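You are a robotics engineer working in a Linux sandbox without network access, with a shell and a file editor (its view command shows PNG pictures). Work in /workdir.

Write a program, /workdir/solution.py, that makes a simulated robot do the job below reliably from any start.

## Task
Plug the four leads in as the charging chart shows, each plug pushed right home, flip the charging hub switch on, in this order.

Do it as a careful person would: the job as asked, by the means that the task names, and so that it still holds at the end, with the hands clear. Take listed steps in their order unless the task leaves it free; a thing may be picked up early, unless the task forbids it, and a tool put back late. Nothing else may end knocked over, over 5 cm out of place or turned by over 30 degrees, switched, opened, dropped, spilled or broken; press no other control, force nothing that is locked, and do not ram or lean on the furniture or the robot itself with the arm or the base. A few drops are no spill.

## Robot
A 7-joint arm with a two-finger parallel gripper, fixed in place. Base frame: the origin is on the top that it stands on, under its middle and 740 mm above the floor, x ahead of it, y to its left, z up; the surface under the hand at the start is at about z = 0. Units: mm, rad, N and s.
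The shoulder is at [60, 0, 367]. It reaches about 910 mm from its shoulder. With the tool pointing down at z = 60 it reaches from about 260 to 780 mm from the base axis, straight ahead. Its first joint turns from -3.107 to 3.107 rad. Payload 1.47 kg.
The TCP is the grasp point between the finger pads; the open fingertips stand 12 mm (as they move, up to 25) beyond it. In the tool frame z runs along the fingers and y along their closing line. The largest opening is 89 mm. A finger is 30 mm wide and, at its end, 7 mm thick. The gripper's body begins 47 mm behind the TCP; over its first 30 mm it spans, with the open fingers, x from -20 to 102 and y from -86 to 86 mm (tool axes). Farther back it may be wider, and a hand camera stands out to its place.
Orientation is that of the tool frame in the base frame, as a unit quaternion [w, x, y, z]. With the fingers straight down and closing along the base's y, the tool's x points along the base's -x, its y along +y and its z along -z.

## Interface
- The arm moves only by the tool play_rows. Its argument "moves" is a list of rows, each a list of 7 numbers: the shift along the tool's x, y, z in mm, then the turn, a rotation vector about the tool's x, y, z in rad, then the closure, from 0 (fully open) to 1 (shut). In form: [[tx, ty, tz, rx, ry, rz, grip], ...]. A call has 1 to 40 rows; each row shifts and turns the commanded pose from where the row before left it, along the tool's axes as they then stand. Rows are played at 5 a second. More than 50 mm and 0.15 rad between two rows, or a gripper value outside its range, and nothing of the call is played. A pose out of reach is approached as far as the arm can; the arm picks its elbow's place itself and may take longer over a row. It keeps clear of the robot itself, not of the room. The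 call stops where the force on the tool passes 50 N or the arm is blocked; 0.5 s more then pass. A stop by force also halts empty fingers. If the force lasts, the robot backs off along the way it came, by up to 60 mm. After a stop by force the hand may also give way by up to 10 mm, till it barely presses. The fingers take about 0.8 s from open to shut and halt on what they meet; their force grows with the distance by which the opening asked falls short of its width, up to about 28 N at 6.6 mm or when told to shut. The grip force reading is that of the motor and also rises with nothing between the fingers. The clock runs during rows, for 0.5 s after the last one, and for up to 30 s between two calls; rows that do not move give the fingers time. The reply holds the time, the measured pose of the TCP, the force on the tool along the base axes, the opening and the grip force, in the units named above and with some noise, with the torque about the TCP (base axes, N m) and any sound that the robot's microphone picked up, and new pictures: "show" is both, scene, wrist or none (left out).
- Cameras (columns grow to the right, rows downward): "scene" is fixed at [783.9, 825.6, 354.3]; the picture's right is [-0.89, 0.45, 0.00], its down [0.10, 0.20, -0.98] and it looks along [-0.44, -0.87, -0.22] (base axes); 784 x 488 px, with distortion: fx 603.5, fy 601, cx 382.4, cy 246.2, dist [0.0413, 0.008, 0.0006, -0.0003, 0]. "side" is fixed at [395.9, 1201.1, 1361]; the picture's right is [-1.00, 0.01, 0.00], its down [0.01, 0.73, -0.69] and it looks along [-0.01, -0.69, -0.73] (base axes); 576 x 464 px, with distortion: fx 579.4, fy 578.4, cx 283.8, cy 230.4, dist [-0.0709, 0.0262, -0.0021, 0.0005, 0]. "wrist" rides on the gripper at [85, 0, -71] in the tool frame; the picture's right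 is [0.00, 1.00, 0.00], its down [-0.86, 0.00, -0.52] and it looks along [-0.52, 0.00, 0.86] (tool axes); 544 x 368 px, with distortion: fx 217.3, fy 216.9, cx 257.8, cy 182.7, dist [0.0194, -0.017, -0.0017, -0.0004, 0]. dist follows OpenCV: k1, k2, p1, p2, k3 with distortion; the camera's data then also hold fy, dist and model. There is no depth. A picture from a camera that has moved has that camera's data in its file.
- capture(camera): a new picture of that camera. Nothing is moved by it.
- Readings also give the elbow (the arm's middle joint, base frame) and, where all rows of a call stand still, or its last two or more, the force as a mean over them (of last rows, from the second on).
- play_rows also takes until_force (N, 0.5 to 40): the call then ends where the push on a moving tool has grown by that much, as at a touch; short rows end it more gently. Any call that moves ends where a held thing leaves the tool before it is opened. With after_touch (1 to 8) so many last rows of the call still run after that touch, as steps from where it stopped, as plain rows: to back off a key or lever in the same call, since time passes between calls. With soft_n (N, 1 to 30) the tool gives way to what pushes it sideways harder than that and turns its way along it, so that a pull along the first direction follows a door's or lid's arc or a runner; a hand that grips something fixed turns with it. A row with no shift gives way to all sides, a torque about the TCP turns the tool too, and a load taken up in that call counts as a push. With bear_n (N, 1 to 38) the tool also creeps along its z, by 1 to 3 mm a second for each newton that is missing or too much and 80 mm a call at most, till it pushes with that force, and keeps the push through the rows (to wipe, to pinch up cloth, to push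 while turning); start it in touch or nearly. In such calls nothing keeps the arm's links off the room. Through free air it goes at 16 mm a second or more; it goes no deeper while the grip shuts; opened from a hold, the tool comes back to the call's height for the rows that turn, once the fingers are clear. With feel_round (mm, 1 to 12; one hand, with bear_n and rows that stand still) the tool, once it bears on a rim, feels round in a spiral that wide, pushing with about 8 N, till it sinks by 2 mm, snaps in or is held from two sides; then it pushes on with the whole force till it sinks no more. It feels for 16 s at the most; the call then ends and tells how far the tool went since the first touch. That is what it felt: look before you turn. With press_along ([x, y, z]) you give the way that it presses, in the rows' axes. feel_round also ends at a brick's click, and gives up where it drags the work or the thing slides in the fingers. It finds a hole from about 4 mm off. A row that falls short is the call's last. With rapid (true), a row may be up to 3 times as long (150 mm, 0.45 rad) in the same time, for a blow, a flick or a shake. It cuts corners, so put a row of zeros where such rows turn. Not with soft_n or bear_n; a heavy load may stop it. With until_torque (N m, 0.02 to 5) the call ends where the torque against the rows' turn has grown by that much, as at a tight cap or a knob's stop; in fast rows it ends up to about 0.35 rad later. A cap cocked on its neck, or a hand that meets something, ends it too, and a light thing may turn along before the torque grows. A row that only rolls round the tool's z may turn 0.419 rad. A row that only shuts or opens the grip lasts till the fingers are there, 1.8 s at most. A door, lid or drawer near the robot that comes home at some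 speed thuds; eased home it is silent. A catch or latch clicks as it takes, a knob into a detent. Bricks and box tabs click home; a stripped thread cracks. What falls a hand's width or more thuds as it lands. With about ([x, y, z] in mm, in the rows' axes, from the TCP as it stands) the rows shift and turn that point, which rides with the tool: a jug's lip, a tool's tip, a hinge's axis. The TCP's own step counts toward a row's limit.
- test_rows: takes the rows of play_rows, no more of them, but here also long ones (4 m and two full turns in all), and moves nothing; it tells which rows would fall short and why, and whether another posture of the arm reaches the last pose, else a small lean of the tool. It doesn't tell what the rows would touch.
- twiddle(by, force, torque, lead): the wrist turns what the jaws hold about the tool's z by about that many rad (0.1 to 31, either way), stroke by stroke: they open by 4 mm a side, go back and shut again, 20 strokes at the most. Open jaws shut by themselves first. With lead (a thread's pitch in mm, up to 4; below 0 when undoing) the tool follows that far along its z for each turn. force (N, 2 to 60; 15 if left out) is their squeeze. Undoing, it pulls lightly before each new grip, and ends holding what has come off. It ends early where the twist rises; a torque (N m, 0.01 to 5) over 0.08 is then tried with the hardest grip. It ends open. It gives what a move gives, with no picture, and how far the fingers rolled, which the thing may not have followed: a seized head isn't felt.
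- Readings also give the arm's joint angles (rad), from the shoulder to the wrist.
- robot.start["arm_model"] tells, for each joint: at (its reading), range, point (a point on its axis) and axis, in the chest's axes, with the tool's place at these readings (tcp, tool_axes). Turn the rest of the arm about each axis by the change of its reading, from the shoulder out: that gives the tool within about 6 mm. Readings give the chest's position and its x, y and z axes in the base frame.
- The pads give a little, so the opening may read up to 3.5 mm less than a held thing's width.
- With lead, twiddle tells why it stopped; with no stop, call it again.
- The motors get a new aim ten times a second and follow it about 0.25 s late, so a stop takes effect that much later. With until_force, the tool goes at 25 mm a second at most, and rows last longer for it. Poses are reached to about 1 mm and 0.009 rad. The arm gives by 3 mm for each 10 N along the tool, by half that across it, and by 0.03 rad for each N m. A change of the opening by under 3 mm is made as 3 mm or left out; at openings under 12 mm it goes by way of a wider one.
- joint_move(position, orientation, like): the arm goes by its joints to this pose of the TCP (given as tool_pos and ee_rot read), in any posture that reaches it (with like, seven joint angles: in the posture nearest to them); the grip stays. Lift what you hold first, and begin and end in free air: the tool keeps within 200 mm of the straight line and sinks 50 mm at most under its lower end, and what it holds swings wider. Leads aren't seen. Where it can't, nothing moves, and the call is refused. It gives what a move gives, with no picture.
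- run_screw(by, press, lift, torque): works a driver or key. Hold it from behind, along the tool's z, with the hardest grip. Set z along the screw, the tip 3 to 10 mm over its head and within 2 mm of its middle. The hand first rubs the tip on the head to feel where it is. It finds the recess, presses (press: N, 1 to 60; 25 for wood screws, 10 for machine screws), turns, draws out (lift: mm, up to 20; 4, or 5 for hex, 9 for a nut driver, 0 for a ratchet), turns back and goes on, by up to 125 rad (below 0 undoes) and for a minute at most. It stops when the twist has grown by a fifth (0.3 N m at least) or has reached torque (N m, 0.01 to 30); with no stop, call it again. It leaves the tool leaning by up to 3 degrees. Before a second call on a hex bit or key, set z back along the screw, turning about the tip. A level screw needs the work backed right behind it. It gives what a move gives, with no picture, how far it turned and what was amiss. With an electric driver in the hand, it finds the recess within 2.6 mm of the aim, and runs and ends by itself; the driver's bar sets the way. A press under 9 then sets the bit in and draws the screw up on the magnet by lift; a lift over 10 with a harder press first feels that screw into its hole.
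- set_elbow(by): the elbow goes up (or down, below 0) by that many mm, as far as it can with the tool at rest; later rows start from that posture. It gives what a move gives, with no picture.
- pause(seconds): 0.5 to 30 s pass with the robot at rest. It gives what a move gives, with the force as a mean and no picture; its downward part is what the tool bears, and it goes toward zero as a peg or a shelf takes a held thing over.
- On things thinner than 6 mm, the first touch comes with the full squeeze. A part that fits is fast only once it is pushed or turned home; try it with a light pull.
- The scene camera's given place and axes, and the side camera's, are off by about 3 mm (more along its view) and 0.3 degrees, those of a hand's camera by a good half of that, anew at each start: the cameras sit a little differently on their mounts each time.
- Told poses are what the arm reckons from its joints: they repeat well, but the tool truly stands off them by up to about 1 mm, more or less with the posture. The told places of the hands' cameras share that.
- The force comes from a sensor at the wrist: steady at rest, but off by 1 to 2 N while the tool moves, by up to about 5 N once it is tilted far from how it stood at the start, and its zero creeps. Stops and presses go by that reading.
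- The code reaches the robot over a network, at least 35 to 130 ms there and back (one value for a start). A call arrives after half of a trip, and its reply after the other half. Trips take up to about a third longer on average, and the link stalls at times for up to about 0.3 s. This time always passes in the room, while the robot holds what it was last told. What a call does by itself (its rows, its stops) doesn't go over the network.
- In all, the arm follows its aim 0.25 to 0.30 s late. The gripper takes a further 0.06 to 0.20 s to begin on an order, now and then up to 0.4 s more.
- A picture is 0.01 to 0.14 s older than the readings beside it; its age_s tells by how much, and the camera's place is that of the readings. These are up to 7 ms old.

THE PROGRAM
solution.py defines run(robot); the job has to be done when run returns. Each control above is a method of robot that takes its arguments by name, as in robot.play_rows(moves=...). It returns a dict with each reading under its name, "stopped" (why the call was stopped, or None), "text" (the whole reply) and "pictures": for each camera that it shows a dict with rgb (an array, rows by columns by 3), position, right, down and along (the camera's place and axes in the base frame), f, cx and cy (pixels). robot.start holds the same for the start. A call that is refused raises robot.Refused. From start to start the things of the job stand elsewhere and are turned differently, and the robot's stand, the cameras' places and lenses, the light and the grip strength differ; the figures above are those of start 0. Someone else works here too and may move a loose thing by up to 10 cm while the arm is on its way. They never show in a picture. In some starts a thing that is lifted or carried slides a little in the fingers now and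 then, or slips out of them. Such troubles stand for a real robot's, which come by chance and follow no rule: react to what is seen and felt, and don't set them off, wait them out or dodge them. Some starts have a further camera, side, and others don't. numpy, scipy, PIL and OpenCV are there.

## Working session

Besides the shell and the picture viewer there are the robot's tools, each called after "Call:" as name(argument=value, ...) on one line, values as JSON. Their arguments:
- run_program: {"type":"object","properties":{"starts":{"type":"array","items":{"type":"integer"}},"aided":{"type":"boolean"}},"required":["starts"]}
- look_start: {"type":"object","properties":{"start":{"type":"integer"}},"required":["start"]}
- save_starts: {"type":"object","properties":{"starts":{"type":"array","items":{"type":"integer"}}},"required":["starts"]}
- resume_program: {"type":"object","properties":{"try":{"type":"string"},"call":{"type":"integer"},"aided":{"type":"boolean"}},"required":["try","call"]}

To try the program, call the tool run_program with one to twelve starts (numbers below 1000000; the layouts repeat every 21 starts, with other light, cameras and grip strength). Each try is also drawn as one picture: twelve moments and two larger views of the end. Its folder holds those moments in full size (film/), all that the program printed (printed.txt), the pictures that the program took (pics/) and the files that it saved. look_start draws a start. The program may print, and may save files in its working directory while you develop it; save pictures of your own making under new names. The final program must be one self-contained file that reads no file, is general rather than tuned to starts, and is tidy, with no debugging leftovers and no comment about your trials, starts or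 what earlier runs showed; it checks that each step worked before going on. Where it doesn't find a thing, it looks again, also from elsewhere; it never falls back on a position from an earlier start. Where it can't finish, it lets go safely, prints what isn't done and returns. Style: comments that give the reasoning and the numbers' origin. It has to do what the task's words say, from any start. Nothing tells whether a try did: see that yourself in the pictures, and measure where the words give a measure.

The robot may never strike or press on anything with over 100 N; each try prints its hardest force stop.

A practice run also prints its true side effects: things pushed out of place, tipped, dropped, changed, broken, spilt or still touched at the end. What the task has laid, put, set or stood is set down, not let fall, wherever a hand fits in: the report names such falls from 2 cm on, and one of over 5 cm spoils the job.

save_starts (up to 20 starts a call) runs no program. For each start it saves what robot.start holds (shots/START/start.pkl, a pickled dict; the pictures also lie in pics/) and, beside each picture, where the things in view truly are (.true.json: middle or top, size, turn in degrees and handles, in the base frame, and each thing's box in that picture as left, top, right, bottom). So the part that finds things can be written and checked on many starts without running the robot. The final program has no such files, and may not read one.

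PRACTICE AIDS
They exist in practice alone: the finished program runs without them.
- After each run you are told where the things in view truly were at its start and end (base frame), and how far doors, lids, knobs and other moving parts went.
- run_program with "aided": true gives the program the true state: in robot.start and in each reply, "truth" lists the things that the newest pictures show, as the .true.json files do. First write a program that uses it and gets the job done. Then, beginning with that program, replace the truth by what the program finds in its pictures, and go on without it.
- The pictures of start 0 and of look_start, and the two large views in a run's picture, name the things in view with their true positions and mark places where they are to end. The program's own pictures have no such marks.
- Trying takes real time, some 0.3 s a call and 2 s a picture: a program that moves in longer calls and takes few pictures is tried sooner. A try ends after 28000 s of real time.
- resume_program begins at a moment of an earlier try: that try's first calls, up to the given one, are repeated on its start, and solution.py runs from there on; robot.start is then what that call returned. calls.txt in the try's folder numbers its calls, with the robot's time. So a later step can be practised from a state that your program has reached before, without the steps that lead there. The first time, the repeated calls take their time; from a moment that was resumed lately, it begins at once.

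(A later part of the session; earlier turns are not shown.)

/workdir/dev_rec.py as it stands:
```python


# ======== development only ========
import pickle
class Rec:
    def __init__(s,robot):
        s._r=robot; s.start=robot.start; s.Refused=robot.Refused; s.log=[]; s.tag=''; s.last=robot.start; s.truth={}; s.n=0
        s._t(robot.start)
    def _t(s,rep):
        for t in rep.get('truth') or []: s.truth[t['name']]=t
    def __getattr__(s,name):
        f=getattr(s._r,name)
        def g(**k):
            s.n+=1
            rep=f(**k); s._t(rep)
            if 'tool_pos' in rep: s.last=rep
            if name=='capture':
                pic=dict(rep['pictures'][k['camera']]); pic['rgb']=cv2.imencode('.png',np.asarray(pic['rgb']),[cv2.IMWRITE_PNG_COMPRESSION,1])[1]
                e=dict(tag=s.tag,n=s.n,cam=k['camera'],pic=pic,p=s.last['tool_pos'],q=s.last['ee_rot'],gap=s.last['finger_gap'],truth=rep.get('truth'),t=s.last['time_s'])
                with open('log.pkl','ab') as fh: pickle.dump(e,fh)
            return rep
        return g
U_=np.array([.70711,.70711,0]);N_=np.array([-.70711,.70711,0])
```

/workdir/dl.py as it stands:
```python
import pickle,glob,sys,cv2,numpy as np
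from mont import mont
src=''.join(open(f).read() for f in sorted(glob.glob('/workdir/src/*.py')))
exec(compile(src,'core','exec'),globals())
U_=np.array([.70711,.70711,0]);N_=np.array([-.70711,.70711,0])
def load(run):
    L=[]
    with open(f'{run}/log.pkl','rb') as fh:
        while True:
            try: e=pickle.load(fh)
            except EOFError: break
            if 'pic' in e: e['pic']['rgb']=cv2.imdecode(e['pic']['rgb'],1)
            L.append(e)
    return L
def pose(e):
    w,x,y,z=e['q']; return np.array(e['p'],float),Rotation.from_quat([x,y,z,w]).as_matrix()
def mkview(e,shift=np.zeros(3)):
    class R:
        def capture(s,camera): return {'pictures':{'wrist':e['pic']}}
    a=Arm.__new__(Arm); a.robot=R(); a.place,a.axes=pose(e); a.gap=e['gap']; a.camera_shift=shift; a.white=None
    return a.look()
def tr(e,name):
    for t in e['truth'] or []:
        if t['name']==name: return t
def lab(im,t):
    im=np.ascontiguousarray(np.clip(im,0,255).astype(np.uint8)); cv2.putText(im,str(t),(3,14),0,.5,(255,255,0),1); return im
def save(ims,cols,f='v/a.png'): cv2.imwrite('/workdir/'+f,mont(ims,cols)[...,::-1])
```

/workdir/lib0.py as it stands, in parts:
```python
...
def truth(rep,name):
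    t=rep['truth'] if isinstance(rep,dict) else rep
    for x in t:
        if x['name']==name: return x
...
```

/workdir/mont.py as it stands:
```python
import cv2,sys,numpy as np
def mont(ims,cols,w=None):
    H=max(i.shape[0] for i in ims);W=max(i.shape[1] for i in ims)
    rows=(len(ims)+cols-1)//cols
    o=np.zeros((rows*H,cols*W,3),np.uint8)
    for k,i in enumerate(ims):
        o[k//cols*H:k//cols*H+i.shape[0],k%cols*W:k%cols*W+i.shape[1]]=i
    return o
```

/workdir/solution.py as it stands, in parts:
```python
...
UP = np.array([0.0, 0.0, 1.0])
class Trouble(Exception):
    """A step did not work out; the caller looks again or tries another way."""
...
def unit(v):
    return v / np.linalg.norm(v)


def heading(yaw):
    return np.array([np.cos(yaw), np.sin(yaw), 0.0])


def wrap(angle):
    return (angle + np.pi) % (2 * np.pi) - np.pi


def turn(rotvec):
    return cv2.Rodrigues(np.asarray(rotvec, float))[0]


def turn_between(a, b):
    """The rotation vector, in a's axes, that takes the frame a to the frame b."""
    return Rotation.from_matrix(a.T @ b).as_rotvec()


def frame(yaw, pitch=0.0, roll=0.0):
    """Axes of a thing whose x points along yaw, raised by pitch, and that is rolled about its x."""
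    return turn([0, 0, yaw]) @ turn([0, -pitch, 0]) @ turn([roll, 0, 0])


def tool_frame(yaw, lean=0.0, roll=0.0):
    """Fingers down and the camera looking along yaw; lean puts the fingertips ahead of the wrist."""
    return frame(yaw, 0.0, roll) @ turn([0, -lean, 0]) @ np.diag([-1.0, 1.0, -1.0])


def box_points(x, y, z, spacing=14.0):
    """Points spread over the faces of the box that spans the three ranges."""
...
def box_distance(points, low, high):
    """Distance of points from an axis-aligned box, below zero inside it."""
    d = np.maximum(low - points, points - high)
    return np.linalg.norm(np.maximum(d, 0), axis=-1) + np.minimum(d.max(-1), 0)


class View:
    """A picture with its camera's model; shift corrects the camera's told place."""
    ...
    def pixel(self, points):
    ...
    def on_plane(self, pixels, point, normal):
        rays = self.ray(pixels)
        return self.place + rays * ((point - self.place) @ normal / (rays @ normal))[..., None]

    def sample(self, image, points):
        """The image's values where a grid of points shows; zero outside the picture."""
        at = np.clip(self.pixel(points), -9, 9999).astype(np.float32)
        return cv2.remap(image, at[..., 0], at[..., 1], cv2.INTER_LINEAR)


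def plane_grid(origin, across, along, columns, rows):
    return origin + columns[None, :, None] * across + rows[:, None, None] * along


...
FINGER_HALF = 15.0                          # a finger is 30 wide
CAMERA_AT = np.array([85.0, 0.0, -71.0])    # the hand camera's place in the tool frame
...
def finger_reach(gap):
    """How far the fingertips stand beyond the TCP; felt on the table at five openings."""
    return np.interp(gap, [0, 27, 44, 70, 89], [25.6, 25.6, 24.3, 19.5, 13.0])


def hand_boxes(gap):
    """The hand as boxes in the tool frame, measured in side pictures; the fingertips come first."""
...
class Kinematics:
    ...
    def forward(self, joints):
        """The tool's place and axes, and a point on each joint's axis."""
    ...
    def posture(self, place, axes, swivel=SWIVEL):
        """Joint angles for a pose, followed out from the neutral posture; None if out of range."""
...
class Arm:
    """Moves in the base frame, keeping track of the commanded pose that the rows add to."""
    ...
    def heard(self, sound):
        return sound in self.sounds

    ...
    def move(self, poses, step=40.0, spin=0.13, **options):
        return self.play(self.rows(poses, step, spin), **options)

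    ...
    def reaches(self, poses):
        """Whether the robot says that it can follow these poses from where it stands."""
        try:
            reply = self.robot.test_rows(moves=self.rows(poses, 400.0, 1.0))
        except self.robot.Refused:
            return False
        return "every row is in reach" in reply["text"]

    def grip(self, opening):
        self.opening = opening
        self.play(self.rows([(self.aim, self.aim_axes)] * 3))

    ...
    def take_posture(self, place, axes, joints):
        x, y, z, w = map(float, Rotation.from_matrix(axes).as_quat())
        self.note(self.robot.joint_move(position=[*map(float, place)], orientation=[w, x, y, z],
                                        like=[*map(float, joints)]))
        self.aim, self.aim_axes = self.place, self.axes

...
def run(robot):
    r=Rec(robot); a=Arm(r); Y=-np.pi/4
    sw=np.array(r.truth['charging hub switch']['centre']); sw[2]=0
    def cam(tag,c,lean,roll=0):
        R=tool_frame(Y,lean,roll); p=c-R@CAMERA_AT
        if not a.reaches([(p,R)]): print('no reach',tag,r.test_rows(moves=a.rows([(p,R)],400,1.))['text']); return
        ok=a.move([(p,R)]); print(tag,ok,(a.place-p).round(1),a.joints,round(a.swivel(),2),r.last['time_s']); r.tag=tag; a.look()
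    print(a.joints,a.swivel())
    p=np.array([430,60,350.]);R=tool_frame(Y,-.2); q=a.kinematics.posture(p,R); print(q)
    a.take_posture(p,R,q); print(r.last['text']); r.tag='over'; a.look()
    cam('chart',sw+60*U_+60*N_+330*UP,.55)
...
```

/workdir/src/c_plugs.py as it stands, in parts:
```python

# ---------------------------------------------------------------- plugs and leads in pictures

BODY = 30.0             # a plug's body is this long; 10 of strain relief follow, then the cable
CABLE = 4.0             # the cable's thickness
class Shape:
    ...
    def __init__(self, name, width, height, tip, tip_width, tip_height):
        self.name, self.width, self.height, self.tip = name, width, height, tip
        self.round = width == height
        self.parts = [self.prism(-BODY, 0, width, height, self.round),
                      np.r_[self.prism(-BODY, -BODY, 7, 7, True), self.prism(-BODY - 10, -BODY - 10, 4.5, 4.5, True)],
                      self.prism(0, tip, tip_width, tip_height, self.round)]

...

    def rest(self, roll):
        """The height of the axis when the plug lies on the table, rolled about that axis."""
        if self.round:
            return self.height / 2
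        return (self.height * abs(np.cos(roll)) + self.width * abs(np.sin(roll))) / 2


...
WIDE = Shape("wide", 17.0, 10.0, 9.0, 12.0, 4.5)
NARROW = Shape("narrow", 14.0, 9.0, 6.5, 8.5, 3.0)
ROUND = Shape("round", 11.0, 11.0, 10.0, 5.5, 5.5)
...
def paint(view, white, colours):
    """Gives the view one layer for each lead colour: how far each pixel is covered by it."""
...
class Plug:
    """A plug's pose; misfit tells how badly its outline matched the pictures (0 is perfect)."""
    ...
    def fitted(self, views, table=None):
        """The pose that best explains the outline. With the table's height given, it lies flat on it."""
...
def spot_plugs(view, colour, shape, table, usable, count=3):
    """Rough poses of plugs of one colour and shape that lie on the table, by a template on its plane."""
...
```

View /workdir/v/a.png

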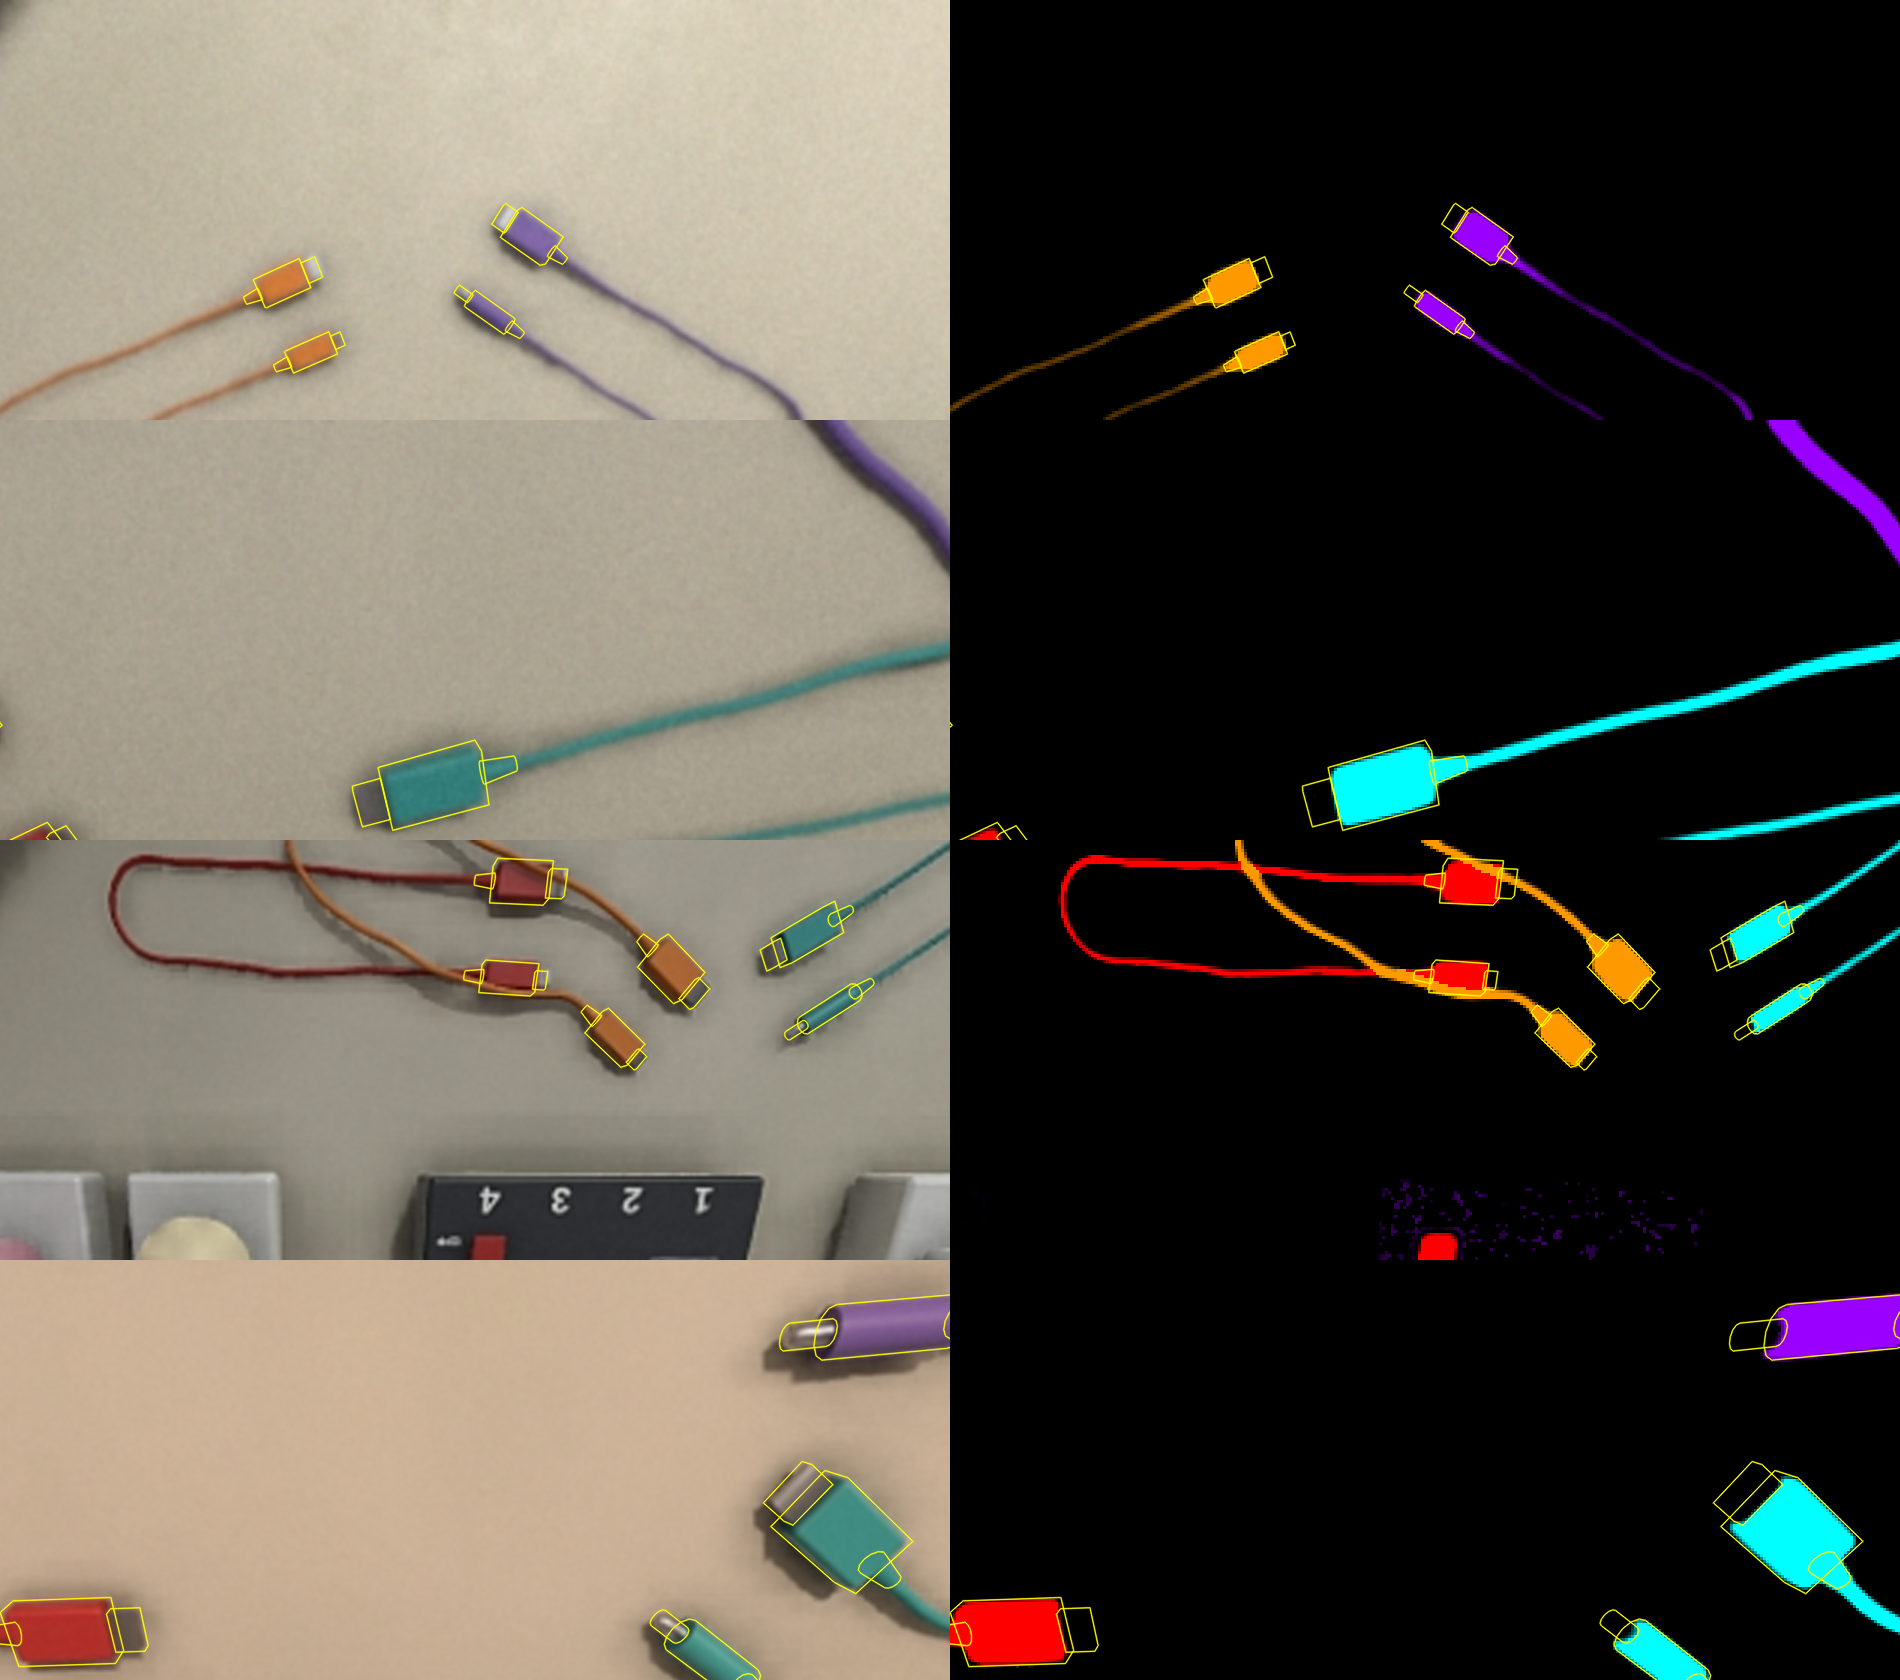

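```bash
cd /workdir; python3 - <<'E'
s=open('src/c_plugs.py').read()
a=s.index("        self.parts = [self.prism"); b=s.index("    def rest(self")
s=s[:a]+'''        body = [self.ring(x, width - less, height - less, self.round)       # its edges are rounded off
                for x, less in ((0, 2), (-1, 0), (1 - BODY, 0), (-BODY, 2))]
        relief = [self.ring(-BODY, 7, 7, True), self.ring(-BODY - 10, 4.5, 4.5, True)]
        metal = [self.ring(x, tip_width, tip_height, self.round) for x in (0, tip)]
        self.parts = [np.concatenate(part) for part in (body, relief, metal)]

    @staticmethod
    def ring(x, width, height, rounded):
        if rounded:
            return np.array([[x, width / 2 * np.cos(a), height / 2 * np.sin(a)] for a in np.arange(12) * np.pi / 6])
        return np.array([[x, y * (width / 2 - less), z * (height / 2 - 1 + less)]
                         for y in (-1, 1) for z in (-1, 1) for less in (0, 1)])

'''+s[b:]
open('src/c_plugs.py','w').write(s)
E
cat > src/d_room.py <<'E'


# ---------------------------------------------------------------- the station and what stands round it

class Socket:
    """A port of the hub or a dock's socket; place is its middle in the face."""

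    def __init__(self, name, shape, place):
        self.name, self.shape, self.place = name, shape, place
        self.colour = None      # the lead that the chart assigns to it
        self.filled = False


class Station:
    """The row of hub and docks. Its axes: left as one faces the sockets, outward, up."""

    def __init__(self, origin, yaw):
        self.origin, self.yaw = origin, yaw     # the foot of the hub's face; the way that plugs go in
        self.inward, self.left = heading(yaw), heading(yaw + np.pi / 2)
        self.axes = np.array([self.left, -self.inward, UP])
        self.ports, self.docks = [], []

    @property
    def sockets(self):
        return self.ports + self.docks

    def at(self, left, out, up):
        return self.origin + np.array([left, out, up]) @ self.axes

    def local(self, points):
        return (points - self.origin) @ self.axes.T

    def obstacles(self):
        """Boxes in the station's axes, measured in pictures and rounded up."""
        boxes = [((-500, -140, 0), (500, 0, 51)), ((-95, -70, 0), (95, -28, 63)),   # the row; the switch
                 ((-500, -400, 0), (500, -110, 275))]                               # the chart
        docks = [self.local(dock.place)[0] for dock in self.docks]
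        for low, high in [(left - 42, left + 42) for left in docks] or [(-500, -150), (150, 500)]:
            boxes += [((low, -110, 0), (high, -16, 124)), ((low, -110, 0), (high, -30, 240))]   # a device
        for socket in self.sockets:
            if socket.filled:
                left, _, up = self.local(socket.place)
                boxes.append(((left - 9, 0, 0), (left + 9, BODY + 12, up + 6)))
        return np.array(boxes, float)

    def clearance(self, poses, gap, held=None):
        """The least room between the hand, at any of these poses, and what stands on the table."""
        hand = np.concatenate([box_points(*box) for box in hand_boxes(gap)] + ([] if held is None else [held]))
        points = np.concatenate([hand @ axes.T + place for place, axes in poses])
        plate = box_distance(points, np.array([-300, -140, 0]), np.array([140, 210, 105]))  # the robot's own foot
        column = np.hypot(points[:, 0], points[:, 1]) - 100
        local = self.local(points)
        local = local[local[:, 1] < 120]
        near = [box_distance(local, low, high).min(initial=np.inf) for low, high in self.obstacles()]
        return min(plate.min(), column.min(), *near)


def along_path(start, poses, spacing=25.0):
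    """The poses that rows pass through on their way."""
    passed, (place, axes) = [], start
    for goal, goal_axes in poses:
        spin = turn_between(axes, goal_axes)
        count = int(1 + (np.linalg.norm(goal - place) + 120 * np.linalg.norm(spin)) / spacing)
        passed += [(place + k / count * (goal - place), axes @ turn(k / count * spin)) for k in range(1, count + 1)]
        place, axes = goal, goal_axes
    return passed
E
cat > src/g_job.py <<'E'


# ---------------------------------------------------------------- handling the plugs

LEAN = 0.15         # keeps the hand's body off the devices that stand on the docks
HOLD_AT = 21.0      # the fingers' middle behind the body's front, which leaves 6 between them and the face
CARRY = 55.0        # a carried plug rides this high: over the plugs that are in already
HOVER = 60.0        # from this height the camera sees the whole plug past the fingers


class Grasp:
    """The hand's pose for taking what lies at a point of the table by its sides."""

    def __init__(self, point, yaw, pitch, width, spare, table):
        self.width, self.opening = width, width + 2 * spare
        self.point, self.yaw = point, yaw
        self.axes = tool_frame(yaw, LEAN + pitch)
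        tips = np.r_[point[:2], table + FINGER_HALF * abs(np.sin(LEAN + pitch)) + 0.8]
        self.place = tips - finger_reach(width) * self.axes[:, 2]

    def raised(self, height, aside=0.0):
        return self.place + height * UP + aside * self.axes[:, 1], self.axes


class Held:
    """A plug's pose in the tool frame."""

    def __init__(self, plug, place, axes):
        self.colour, self.shape = plug.colour, plug.shape
        self.place = axes.T @ (plug.place - place) * [1, 0, 1]      # the pads centre it and square it up
        way = unit(axes.T @ plug.axes[:, 0] * [1, 0, 1])
        side = np.array([0.0, -np.sign(way[0]), 0.0])
        self.axes = np.c_[way, side, np.cross(way, side)]

    def tool_pose(self, place, axes):
        """Where the tool has to be for the plug to have this pose."""
        tool_axes = axes @ self.axes.T
        return place - tool_axes @ self.place, tool_axes

    def front(self, arm):
        return arm.place + arm.axes @ self.place

    def points(self):
        return np.concatenate(self.shape.parts) @ self.axes.T + self.place


class Job:
    def __init__(self, robot):
        self.arm = Arm(robot)
        self.station = None
        self.table = 0.0
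        self.white, self.colours = None, []
        self.failures = {}

    def log(self, *words):
        pass

    def look(self, tag=""):
        view = self.arm.look()
        paint(view, self.white, self.colours)
        return view

    # ---- moving the empty hand

    def swing_is_clear(self, first, last):
        """Whether the hand stays clear while the joints go evenly from one posture to the other."""
        count = int(3 + np.abs(last - first).max() / 0.12)
        poses = [self.arm.kinematics.forward(joints)[:2] for joints in np.linspace(first, last, count)]
        ends = [poses[0], poses[-1]]
        lowest = min(place[2] for place, _ in poses) > min(min(place[2] for place, _ in ends) - 12, 130)
        room = min(30.0, self.station.clearance(ends, self.arm.gap) - 4)
        return lowest and self.station.clearance(poses, self.arm.gap) > room

    def travel(self, place, axes):
        """Goes to a pose by the joints, so that the arm arrives in its usual posture."""
        arm = self.arm
        goal = arm.kinematics.posture(place, axes)
        if goal is None or self.station.clearance([(place, axes)], arm.gap) < 8:
            raise Trouble("out of reach")
        for rise, come_from in itertools.product((0, 120, 120), (0, 1)):
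            if rise and not come_from:
                arm.shift(rise * UP - 0.3 * rise * self.station.inward)
            stops = [(place, goal)]
            if come_from:
                high = np.r_[place[:2], 330.0]
                stops.insert(0, (high, arm.kinematics.posture(high, axes)))
            postures = [arm.joints] + [joints for _, joints in stops]
            if postures[1] is None or not all(map(self.swing_is_clear, postures, postures[1:])):
                continue
            try:
                for stop, joints in stops:
                    arm.take_posture(stop, axes, joints)
            except arm.robot.Refused:
                continue
            if not arm.stopped and np.linalg.norm(arm.place - place) < 10:
                return
        raise Trouble("no clear way for the arm")

    def look_from(self, camera, lean, tag=""):
        """A picture with the camera at a place; a far place is reached by rolling the hand toward it."""
        side = np.sign(self.station.left @ camera)
        for roll in (0.0, 0.3, 0.6):
            axes = tool_frame(self.station.yaw, lean, side * roll)
            place = camera - axes @ CAMERA_AT
            if self.arm.kinematics.posture(place, axes) is not None:
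                try:
                    self.travel(place, axes)
                except Trouble:
                    continue
                return self.look(tag)
        return None

    # ---- finding the loose plugs

    def seated(self, socket):
        return Plug(socket.colour, socket.shape, socket.place, self.station.yaw)

    def loose_plugs(self, view, colour):
        """The lead's plugs that are not in yet, as far as the picture shows them: {socket: plug}."""
        sockets = [s for s in self.station.sockets if s.colour == colour]

        def usable(points):
            ok = self.station.local(points)[..., 1] > 2
            for socket in sockets:
                if socket.filled:
                    shown = view.on_plane(view.pixel(self.seated(socket).middle), points[0, 0], UP)
                    ok &= np.linalg.norm(points - shown, axis=-1) > 22
            return ok

        wanted = [s for s in sockets if not s.filled]
        options = [[plug.fitted([view], self.table) for plug in spot_plugs(view, colour, s.shape, self.table, usable)]
                   + [None] for s in wanted]

        def cost(plugs):
            found = [plug for plug in plugs if plug]
            if len(found) == 2 and np.linalg.norm(found[0].middle - found[1].middle) < 11:
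                return np.inf
            return sum(plug.misfit if plug else 0.4 for plug in plugs)

        return {s: plug for s, plug in zip(wanted, min(itertools.product(*options), key=cost)) if plug}

    def survey(self):
        """Looks over the table, from more places while a plug is missing."""
        found = {}
        wanted = [s for s in self.station.sockets if not s.filled]
        for left, out in ((0, 190), (0, 330), (220, 190), (-220, 160)):
            view = self.look_from(self.station.at(left, out, 400), -0.35, "survey")
            if view is None:
                continue
            for colour in {s.colour for s in wanted if s not in found}:
                seen = self.loose_plugs(view, colour)
                if len(seen) >= sum(s.colour == colour for s in found):
                    found.update({s: (plug, view) for s, plug in seen.items()})
            if len(found) == len(wanted):
                break
        return found

    def litter(self, grasp, plug, views):
        """The area of lead (mm2) that the fingers would land on or pinch along with the plug."""
        across = np.arange(grasp.width / 2 + 1, grasp.opening / 2 + 8.5)
        patch = plane_grid(np.r_[grasp.point[:2], self.table + CABLE / 2], heading(grasp.yaw),
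                           heading(grasp.yaw + np.pi / 2), np.arange(-16.0, 17), np.r_[-across, across])
        seen, shown = [], []
        for view in views:
            pixels = view.pixel(patch).reshape(-1, 2)
            own = np.maximum(plug.depth(view, pixels, 0), plug.depth(view, pixels, 1)).reshape(patch.shape[:2])
            seen.append(view.sample(view.layers[plug.colour], patch) * (own < -1.5)
                        + view.sample(view.leads - view.layers[plug.colour], patch))
        return np.mean(seen, 0).sum()

    def grasp_of(self, plug, spare=5.0):
        return Grasp(plug.at(-HOLD_AT), plug.yaw, plug.pitch, plug.shape.width, spare, self.table)

    def examine(self, socket, plug):
        """Measures a plug from two places close over it; it may have been moved since it was seen."""
        arm = self.arm
        for _ in range(4):
            grasp = self.grasp_of(plug)
            aside = max((-60, 60), key=lambda y: self.station.clearance([grasp.raised(100, y)], arm.gap))
            self.travel(*grasp.raised(100, aside))
            first = self.look("hover1")
            seen = self.loose_plugs(first, socket.colour).get(socket)
            if seen is None:
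                raise Trouble("the plug is not where it was seen")
            moved = np.linalg.norm(seen.middle - plug.middle) > 25 or abs(wrap(seen.yaw - plug.yaw)) > 0.4
            plug = seen
            if moved:
                continue
            arm.move([self.grasp_of(plug).raised(HOVER)])
            views = [first, self.look("hover2")]
            plug = plug.fitted(views)
            self.log("examined", plug)
            if plug.misfit < 0.2:
                return plug, views
        raise Trouble("the plug could not be measured")

    # ---- taking, carrying and pushing home

    def take(self, grasp, plug):
        arm = self.arm
        arm.opening = grasp.opening
        arm.move([grasp.raised(HOVER), grasp.raised(22)])
        arm.move([grasp.raised(-4)], until_force=3)
        self.log("touch", (arm.place - grasp.place).round(1), arm.force, arm.stopped)
        arm.shift(0.8 * UP)
        place, axes = arm.place, arm.axes
        arm.grip(0.0)
        self.log("gap", arm.gap, (arm.place - grasp.place).round(1), arm.force)
        if abs(arm.gap - grasp.width + 0.6) > 1.8:
            self.let_go(grasp.opening)
            raise Trouble("the fingers did not close on the plug alone")
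        return Held(plug, place, axes)

    def let_go(self, opening):
        self.arm.grip(opening)
        self.arm.shift(-25 * self.arm.axes[:, 2])
        self.arm.shift(45 * UP)

    def before(self, socket, held, out, up=0.0, roll=0.0):
        """The tool's pose with the plug's tip that far out from its socket."""
        front = socket.place - (out + held.shape.tip) * self.station.inward + up * UP
        return held.tool_pose(front, frame(self.station.yaw, 0.0, roll))

    def route(self, socket, held, start):
        """A clear way from the lifted plug to its socket that the arm can follow, and the roll that it needs."""
        side = np.sign(self.station.left @ socket.place)
        for roll in side * np.array([0.0, 0.25, 0.45, 0.6, 0.75][:5 if held.shape.round else 1]):
            over = self.before(socket, held, 12, CARRY + self.table - socket.place[2], roll)
            ready = self.before(socket, held, 6, 0, roll)
            if not self.arm.reaches([start, over, ready, self.before(socket, held, -held.shape.tip - 22, 0, roll)]):
                continue
            for wide in (0, 60, 120):
                swing = -wide * self.station.inward
                way = [(start[0] + swing, start[1]), (over[0] + swing, over[1])][:2 if wide else 0] + [over]
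                if self.station.clearance(along_path(start, way), held.shape.width, held.points()) > 4:
                    return way + [ready], roll
        raise Trouble("no way to the socket")

    def settle(self, pose):
        """Moves till the measured pose is the one asked for: pushes leave the robot's aim a little off."""
        arm = self.arm
        arm.move([pose], step=10)
        for _ in range(2):
            miss = pose[0] - arm.place
            if np.linalg.norm(miss) < 0.6:
                break
            arm.shift(0.8 * miss)

    def push_home(self, socket, held, roll):
        arm, inward = self.arm, self.station.inward

        def depth():
            return (held.front(arm) - socket.place) @ inward + held.shape.tip

        for left, up in ((0, 0), (0, -2), (0, 2), (0, -4), (0, 4), (2.5, -1), (-2.5, -1), (2.5, 1), (-2.5, 1)):
            place, axes = self.before(socket, held, 4, up, roll)
            self.settle((place + left * self.station.left, axes))
            arm.sounds = ""
            arm.shift((held.shape.tip + 8) * inward, step=2, until_force=4)
            self.log("touch", left, up, round(depth(), 1), self.station.axes @ arm.force, arm.stopped)
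            for _ in range(14):
                push = -arm.force @ inward
                if arm.heard("snap") or push > 40 or (push > 9 and depth() < 2):
                    break
                arm.shift(2.5 * inward)
                self.log("  push", round(depth(), 1), self.station.axes @ arm.force, arm.gap, arm.sounds)
            if arm.heard("snap"):
                arm.shift(np.clip(arm.force @ inward * 0.5, -25, 0) * inward)
                return
            if depth() > 3:
                break
        arm.move([self.before(socket, held, 8, 0, roll)], step=5)
        raise Trouble("the plug did not go in")

    def put_down(self, held):
        arm = self.arm
        arm.shift(-(self.station.local(arm.place)[1] < 130) * 50 * self.station.inward, until_force=6)
        arm.shift(-100 * UP, until_force=3)
        arm.shift(1.0 * UP)
        self.let_go(held.shape.width + 10)

    def plug_in(self, socket, plug):
        arm = self.arm
        plug, views = self.examine(socket, plug)
        grasp = self.grasp_of(plug)
        self.log("litter", self.litter(grasp, plug, views))
        lifted = grasp.raised(CARRY - 5)
        self.route(socket, Held(plug, grasp.place, grasp.axes), lifted)
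        held = self.take(grasp, plug)
        try:
            arm.move([lifted], until_force=5)
            self.held = held
            self.look("lifted")
            way, roll = self.route(socket, held, lifted)
            if not arm.move(way, until_force=5):
                raise Trouble("the lead is caught")
            self.look("ready")
            self.push_home(socket, held, roll)
            self.look("home")
        except Trouble:
            self.look("trouble")
            self.put_down(held)
            raise
        self.let_go(held.shape.width + 9)
        socket.filled = True

    def plug_all(self):
        for _ in range(14):
            if all(s.filled for s in self.station.sockets):
                return
            found = self.survey()

            def cost(socket):
                plug, view = found[socket]
                grasp = self.grasp_of(plug)
                started = any(s.filled and s.colour == socket.colour for s in self.station.sockets)
                awkward = (self.arm.kinematics.posture(grasp.place, grasp.axes) is None
                           or self.station.clearance([grasp.raised(0)], grasp.opening) < 3)
                return (self.litter(grasp, plug, [view]) + 100 * plug.misfit + 60 * self.failures.get(socket, 0)
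                        + 200 * awkward - 20 * started)

            if not found:
                return
            socket = min(found, key=cost)
            self.log("next", socket.name, {s.name: round(cost(s)) for s in found})
            try:
                self.plug_in(socket, found[socket][0])
            except Trouble as trouble:
                self.log("TROUBLE", trouble)
                self.failures[socket] = self.failures.get(socket, 0) + 1

    def switch_on(self):
        arm = self.arm
        arm.grip(0.0)
        axes = tool_frame(self.station.yaw, 0.4)
        place = self.station.at(-60, -37, 60) - axes @ [FINGER_HALF, 0, finger_reach(0)]
        self.travel(place + 60 * UP - 40 * self.station.inward, axes)
        self.look("switch0")
        arm.move([(place + 15 * UP, axes)])
        arm.sounds = ""
        arm.shift(-25 * UP, until_force=2)
        for _ in range(8):
            self.log("switch", (arm.place - place).round(1), arm.force, arm.sounds)
            if arm.sounds or arm.force[2] > 30:
                break
            arm.shift(-1.5 * UP)
        arm.move([(place + 15 * UP, axes), (place + 60 * UP - 40 * self.station.inward, axes)])
        self.look("switch1")
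E
cat > dev_job.py <<'E'
NAMES=['orange','teal','red','purple']
COL=[.85*np.exp(1j*np.radians(25)),.67*np.exp(1j*np.radians(-173.6)),1.05*np.exp(1j*np.radians(-.6)),.51*np.exp(1j*np.radians(-107))]
def tplug(t):
    sh={'wide':WIDE,'narrow':NARROW,'round':ROUND}[t['name'].split()[1]]; yaw=np.radians(t['yaw']+90)
    return Plug(NAMES.index(t['name'].split()[0]),sh,np.array(t['centre'],float)+{'wide':15.5,'narrow':17,'round':15}[sh.name]*heading(yaw),yaw)
class Dev(Job):
    def log(s,*w):
        r=s.arm.robot; o=[]
        for x in w:
            if isinstance(x,Plug):
                t=r.truth.get(f'{NAMES[x.colour]} {x.shape.name} plug'); 
                x=f"<{NAMES[x.colour]} {x.shape.name} {s.station.local(x.middle).round(1)} yaw {np.degrees(x.yaw):.0f} pitch {np.degrees(x.pitch):.0f} roll {np.degrees(x.roll):.0f} mis {x.misfit:.2f}"+(f" | err {((x.place-tplug(t).place)@x.axes).round(1)} tilt {t['tilt']} z {t['foot_top_z']}>" if t else '>')
            elif isinstance(x,np.ndarray): x=x.round(1)
            elif isinstance(x,float): x=round(float(x),2)
            o.append(str(x))
        with open('dev.txt','a') as f: f.write(f"{r.n:4d} {r.last['time_s']:6.1f} "+' '.join(o)+'\n')
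    def look(s,tag=''):
        r=s.arm.robot; r.tag=tag; r.extra=dict(shift=s.arm.camera_shift,held=(lambda h:h and (h.colour,h.shape.name,h.place,h.axes))(getattr(s,'held',None)))
        v=Job.look(s,tag); s.log('pic',r.k-1,tag); return v
def run(robot):
    r=Rec(robot); j=Dev(r); a=j.arm; j.colours=COL; j.white=np.median(np.asarray(robot.start['pictures']['wrist']['rgb'])[:200].reshape(-1,3),0)
    a.camera_shift=camera_shift(View(robot.start['pictures']['wrist']),a)
    sw=np.array(r.truth['charging hub switch']['centre'],float); sw[2]=0
    st=j.station=Station(sw+60*U_+46*N_,-np.pi/4)
    for k in range(4):
        s=Socket(f'port{k+1}',WIDE,st.at(60-40*k,0,29)); s.colour=k; st.ports.append(s)
    for k,(n,u,sh) in enumerate((('baby',225,NARROW),('tooth',335,ROUND),('face',-335,NARROW),('night',-225,ROUND))):
        s=Socket(n,sh,st.at(u,0,29)); s.colour=k; st.docks.append(s)
    a.grip(27)
    j.plug_all(); j.switch_on(); j.look_from(st.at(0,190,400),-.35,'end')
    print([s.name for s in st.sockets if not s.filled],r.last['time_s'],sum(j.failures.values()))
E
python3 - <<'E'
s=open('/workdir/dev_rec.py').read()
s=s.replace("s.truth={}; s.n=0","s.truth={}; s.n=0; s.k=0; s.extra=None").replace("t=s.last['time_s'])","t=s.last['time_s'],extra=s.extra); s.k+=1")
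open('/workdir/dev_rec.py','w').write(s)
E
cat > src/e_sight.py <<'E'


# ---------------------------------------------------------------- the camera's place

def camera_shift(view, arm):
    """How far the hand camera sits off its told place (tool frame), from the open fingers' outline."""
    inner, tip = arm.gap / 2, finger_reach(arm.gap)
    edges = []      # points on the outline, each with the edge's direction
    for side in (-1, 1):
        edges += [([FINGER_HALF, side * (inner + y), tip], [0, 1, 0]) for y in (2.5, 3.5, 4.5)]
        edges += [([x, side * inner, tip], [1, 0, 0]) for x in np.linspace(-10, 10, 9)]
        edges += [([-FINGER_HALF, side * inner, tip - z], [0, 0, 1]) for z in np.linspace(5, 28, 9)]
    points, ways = (np.array(part, float) for part in zip(*edges))

    def shown(points):
        return view.pixel(points @ arm.axes.T + arm.place)

    at = shown(points)
    along = shown(points + ways) - at
    normals = np.c_[along[:, 1], -along[:, 0]] / np.linalg.norm(along, axis=1)[:, None]
    pads = shown(np.sign(points) * [0, inner + 3, 0] - [0, 0, 2])
    normals *= np.sign(((at - pads) * normals).sum(1))[:, None]
    steps = np.arange(-9, 9.01, 0.25)
    grey = ndimage.gaussian_filter(view.rgb.mean(2), 0.6)
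    profiles = ndimage.map_coordinates(grey, [at[:, k, None] + normals[:, k, None] * steps for k in (1, 0)])
    slopes = np.gradient(profiles, 0.25, axis=1)
    near = slopes[:, 4:-4].argmax(1)[:, None] + np.arange(9)
    weights = np.take_along_axis(slopes, near, 1)
    weights = np.clip(weights - 0.5 * weights.max(1, keepdims=True), 1e-6, None)
    found = at + normals * ((weights * steps[near]).sum(1) / weights.sum(1))[:, None]
    sharp = slopes.max(1) > 15
    fit = least_squares(lambda shift: ((shown(points - shift) - found) * normals).sum(1) * sharp, np.zeros(3),
                        loss="soft_l1", f_scale=0.2)
    shift = fit.x - [-0.52, 0.26, 1.31]     # what this measure reads for a camera in its told place
    return shift if sharp.mean() > 0.6 and np.abs(shift).max() < 7 else np.zeros(3)
E
cat > build.sh <<'E'
#!/bin/sh
# dev build: sh build.sh dev_job.py ; final: sh build.sh
cd /workdir
if [ -n "$1" ]; then cat src/*.py dev_rec.py "$@" > solution.py; else cat src/*.py > solution.py; fi
python3 -m py_compile solution.py
E
sh build.sh dev_job.py; python3 p1.py | head -5
```

```text
4 0.7 tw 2 0 0.09/0.53 | tr 2 1 0.05/0.43 | ow 2 0 0.06/0.18 | on 4 0 0.07/0.19 | pw 1 -0 0.11/0.55 | pr 2 -0 0.12/0.54 | rw 3 -1 0.03/0.14 | rn 3 -1 0.04/0.10
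5 0.6 tw 2 0 0.11/0.77 | tr 1 -0 0.09/0.65 | ow 2 -0 0.07/0.27 | on 2 -0 0.07/0.27 | none | none | rw 48 -4 0.05/0.10 | rn 3 -1 0.03/0.08
11 0.7 tw 6 -1 0.12/0.40 | tr 7 -0 0.08/0.36 | ow 4 -0 0.04/0.15 | on 4 0 0.04/0.14 | pw 6 0 0.09/0.48 | pr 6 0 0.08/0.52 | rw 3 -1 0.04/0.07 | rn 4 -1 0.04/0.13
13 0.6 tw 2 1 0.07/0.39 | tr 3 -1 0.04/0.29 | ow 2 0 0.05/0.09 | on 3 0 0.04/0.16 | pw 1 -0 0.06/0.36 | pr 1 -0 0.04/0.43 | rw 2 1 0.07/0.21 | rn 46 -0 0.04/0.09
14 0.6 tw 3 -0 0.04/0.36 | tr 3 -1 0.04/0.35 | ow 3 0 0.09/0.11 | on 4 -0 0.10/0.25 | pw 3 -0 0.05/0.30 | pr 3 -0 0.04/0.40 | rw 2 1 0.07/0.19 | rn 46 0 0.04/0.08
```

Call:
run_program(starts=[0], aided=true)

```text
start 0: the program crashed; ended at 95 s after 87 calls; force stops 0; side effects: orange lead a is still touched; picture: runs/007_start0/film.png
truly, at the start (base frame, mm): teal lead middle [567.0, 221.0, 2.0]; teal wide plug middle [497.0, 111.0, 5.0], turned 157.0 degrees; teal round plug middle [538.0, 94.0, 6.0], turned 157.0 degrees; orange lead middle [209.0, 119.0, 2.0]; orange wide plug middle [327.0, 176.0, 5.0], turned -74.0 degrees; orange narrow plug middle [338.0, 133.0, 5.0], turned -74.0 degrees; purple lead middle [492.0, 293.0, 2.0]; purple wide plug middle [369.0, 250.0, 5.0], turned 119.0 degrees; purple round plug middle [390.0, 211.0, 6.0], turned 119.0 degrees; red lead middle [267.0, -65.0, 2.0]; red wide plug middle [384.0, -8.0, 5.0], turned -74.0 degrees; red narrow plug middle [395.0, -51.0, 5.0], turned -74.0 degrees; charging hub switch middle [522.0, -41.0, 56.0], turned to -0.0 degrees (shut 0.0, open 20.0)
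truly, at the end (base frame, mm): teal lead middle [567.0, 221.0, 2.0]; teal wide plug middle [497.0, 111.0, 5.0], turned 157.0 degrees; teal round plug middle [538.0, 94.0, 6.0], turned 157.0 degrees; orange lead middle [416.0, 212.0, 11.0]; orange wide plug middle [552.0, 97.0, 31.0], turned -135.0 degrees; orange narrow plug middle [354.0, 110.0, 5.0], turned -156.0 degrees; purple lead middle [492.0, 293.0, 2.0]; purple wide plug middle [372.0, 247.0, 5.0], turned 122.0 degrees; purple round plug middle [390.0, 211.0, 6.0], turned 119.0 degrees; red lead middle [267.0, -65.0, 2.0]; red wide plug middle [384.0, -8.0, 5.0], turned -74.0 degrees; red narrow plug middle [395.0, -51.0, 5.0], turned -74.0 degrees; charging hub switch middle [522.0, -41.0, 56.0], turned to -0.0 degrees (shut 0.0, open 20.0); charging chart middle [687.0, -150.0, 133.0], turned -136.0 degrees
truly, parts that move: charging hub switch turns from 0 (shut) to 20 (open) degrees: -0 at the start, -0 to -0 on the way, -0 at the end
Traceback (most recent call last):
  File "solution.py", line 844, in plug_in
    self.push_home(socket, held, roll)
    ~~~~~~~~~~~~~~^^^^^^^^^^^^^^^^^^^^
  File "solution.py", line 819, in push_home
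    raise Trouble("the plug did not go in")
<run_path>.Trouble: the plug did not go in

During handling of the above exception, another exception occurred:

Traceback (most recent call last):
  File "solution.py", line 947, in run
    j.plug_all(); j.switch_on(); j.look_from(st.at(0,190,400),-.35,'end')
    ~~~~~~~~~~^^
  File "solution.py", line 873, in plug_all
    self.plug_in(socket, found[socket][0])
    ~~~~~~~~~~~~^^^^^^^^^^^^^^^^^^^^^^^^^^
  File "solution.py", line 848, in plug_in
    self.put_down(held)
    ~~~~~~~~~~~~~^^^^^^
  File "solution.py", line 823, in put_down
    arm.shift(-(self.station.local(arm.place)[1] < 130) * 50 * self.station.inward, until_force=6)
              ^^^^^^^^^^^^^^^^^^^^^^^^^^^^^^^^^^^^^^^^^
TypeError: The numpy boolean negative, the `-` operator, is not supported, use the `~` operator or the logical_not function instead.
```

```bash
cd /workdir; cat runs/007_start0/dev.txt | cut -c1-200; cat > sh.py <<'E'
# usage: sh.py RUN idx... | tag  -> montage
from dl import *
run=glob.glob(f'runs/{sys.argv[1]}*')[0]; L=load(run); I=[]
k=1
for a in sys.argv[2:]:
    if a[0]=='x': k=float(a[1:])
    elif a.isdigit(): I.append(int(a))
    else: I+=[i for i,e in enumerate(L) if e['tag']==a]
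save([lab(cv2.resize(L[i]['pic']['rgb'],None,fx=k,fy=k,interpolation=cv2.INTER_CUBIC),f"{i} {L[i]['tag']}") for i in I],max(1,int(3.1/k)))
E
python3 sh.py 007 0 1 2 3 4 5
```

```text
   3    3.8 pic 0 survey
   5    5.9 pic 1 survey
   5    5.9 next port1 {'port1': 5, 'baby': 6, 'port2': 7, 'port3': 6, 'face': 209, 'port4': 6, 'night': 7, 'tooth': 202}
   7    8.9 pic 2 hover1
   9   10.2 pic 3 hover2
   9   10.2 examined <orange wide [-46.9 245.4   3.4] yaw 15 pitch 6 roll -9 mis 0.06 | err [-2.7 -1.5  0. ] tilt 90 z [0.0, 10.0]>
   9   10.2 litter 0.1178331
  12   13.3 touch [-0.3  1.  -1.5] [0.2 0.2 0.8] stopped in row 1: the force on the tool changed by as much as was asked; the commanded pose now lies on the row's line, as far along as the tool got
  14   15.7 gap 17.0 [-0.1  0.7 -0.6] [-0.1  0.2  0.6]
  16   18.4 pic 4 lifted
  19   29.7 pic 5 ready
  23   33.4 touch 0 0 -2.1 [0.2 0.5 0.4] stopped in row 3: the force on the tool changed by as much as was asked; the commanded pose now lies on the row's line, as far along as the tool got
  24   34.2   push -2.1 [-0.8  3.7  3.2] 16.6 
  25   35.0   push -0.7 [-1.1  4.7  3.6] 16.6 
  26   35.9   push -0.3 [-1.9  7.1  4.8] 16.6 
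  27   36.7   push 0.5 [-3.5  9.7  6.2] 16.6 
  31   42.3 touch 0 -2 -2.7 [ 0.3  0.8 -0.1] stopped in row 4: the force on the tool changed by as much as was asked; the commanded pose now lies on the row's line, as far along as the tool got
  32   43.1   push -2.7 [-0.3  3.3 -0.4] 16.6 
  33   44.0   push -2.7 [-0.8  7.4  1.3] 16.6 
  34   44.8   push -2.8 [-0.6  9.7  1.2] 16.6 
  38   48.8 touch 0 2 -0.9 [ 0.1 -2.5 -1. ] stopped in row 4: the force on the tool changed by as much as was asked; the commanded pose now lies on the row's line, as far along as the tool got
  39   49.6   push -1.1 [-0.4  1.3 -1.7] 16.6 
  40   50.4   push -0.9 [-1.   4.4 -1.4] 16.6 
  41   51.2   push -0.6 [-2.4  7.1 -0.8] 16.6 
  42   52.0   push 1.1 [-4.6 10.8  2.5] 16.6 
  46   56.6 touch 0 -4 -3.3 [ 0.4  0.6 -0.2] stopped in row 7: the force on the tool changed by as much as was asked; the commanded pose now lies on the row's line, as far along as the tool got
  47   57.5   push -3.3 [0.1 3.5 0.1] 17.0 
  48   58.3   push -3.3 [-0.7  7.4  1. ] 17.0 
  49   59.1   push -3.3 [-2. 10.  2.] 17.0 
  53   64.0 touch 0 4 -2.9 [ 0.4  0.4 -0.1] stopped in row 4: the force on the tool changed by as much as was asked; the commanded pose now lies on the row's line, as far along as the tool got
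  54   64.9   push -3.0 [-0.   3.3  0.3] 17.0 
  55   65.7   push -2.9 [-0.2  6.6 -0.2] 17.0 
  56   66.5   push -2.9 [-1.9  9.4  2. ] 17.0 
  60   71.3 touch 2.5 -1 -3.0 [ 0.6  0.7 -0.2] stopped in row 4: the force on the tool changed by as much as was asked; the commanded pose now lies on the row's line, as far along as the tool got
  61   72.1   push -3.1 [ 0.6  2.8 -1. ] 17.0 
  62   72.9   push -3.0 [-0.6  6.9  1.3] 17.0 
  63   73.7   push -3.0 [-1.2  9.5  2. ] 17.0 
  67   77.5 touch -2.5 -1 -3.1 [ 0.4  0.8 -0.3] stopped in row 4: the force on the tool changed by as much as was asked; the commanded pose now lies on the row's line, as far along as the tool got
  68   78.3   push -3.1 [-0.   3.4  0.7] 16.6 
  69   79.1   push -3.1 [-0.6  7.   1.6] 16.6 
  70   79.9   push -3.2 [-0.8  9.5  2.1] 16.6 
  74   83.9 touch 2.5 1 -3.2 [ 0.4  0.4 -0.3] stopped in row 4: the force on the tool changed by as much as was asked; the commanded pose now lies on the row's line, as far along as the tool got
  75   84.7   push -3.2 [0.2 3.  0.6] 16.6 
  76   85.5   push -3.2 [-0.4  6.8  1.1] 16.6 
  77   86.3   push -3.2 [-1.1  9.7  2. ] 16.6 
  81   90.1 touch -2.5 1 -1.4 [ 2.9 -1.9 -1.4] stopped in row 4: the force on the tool changed by as much as was asked; the commanded pose now lies on the row's line, as far along as the tool got
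  82   90.9   push -1.8 [ 1.6  2.2 -0.2] 17.0 
  83   91.7   push -1.4 [1.7 4.2 0.1] 16.6 
  84   92.5   push -0.4 [2.  6.2 0.4] 16.6 
  85   93.3   push 0.3 [1.6 9.1 1. ] 16.6 
  87   94.9 pic 6 trouble
```

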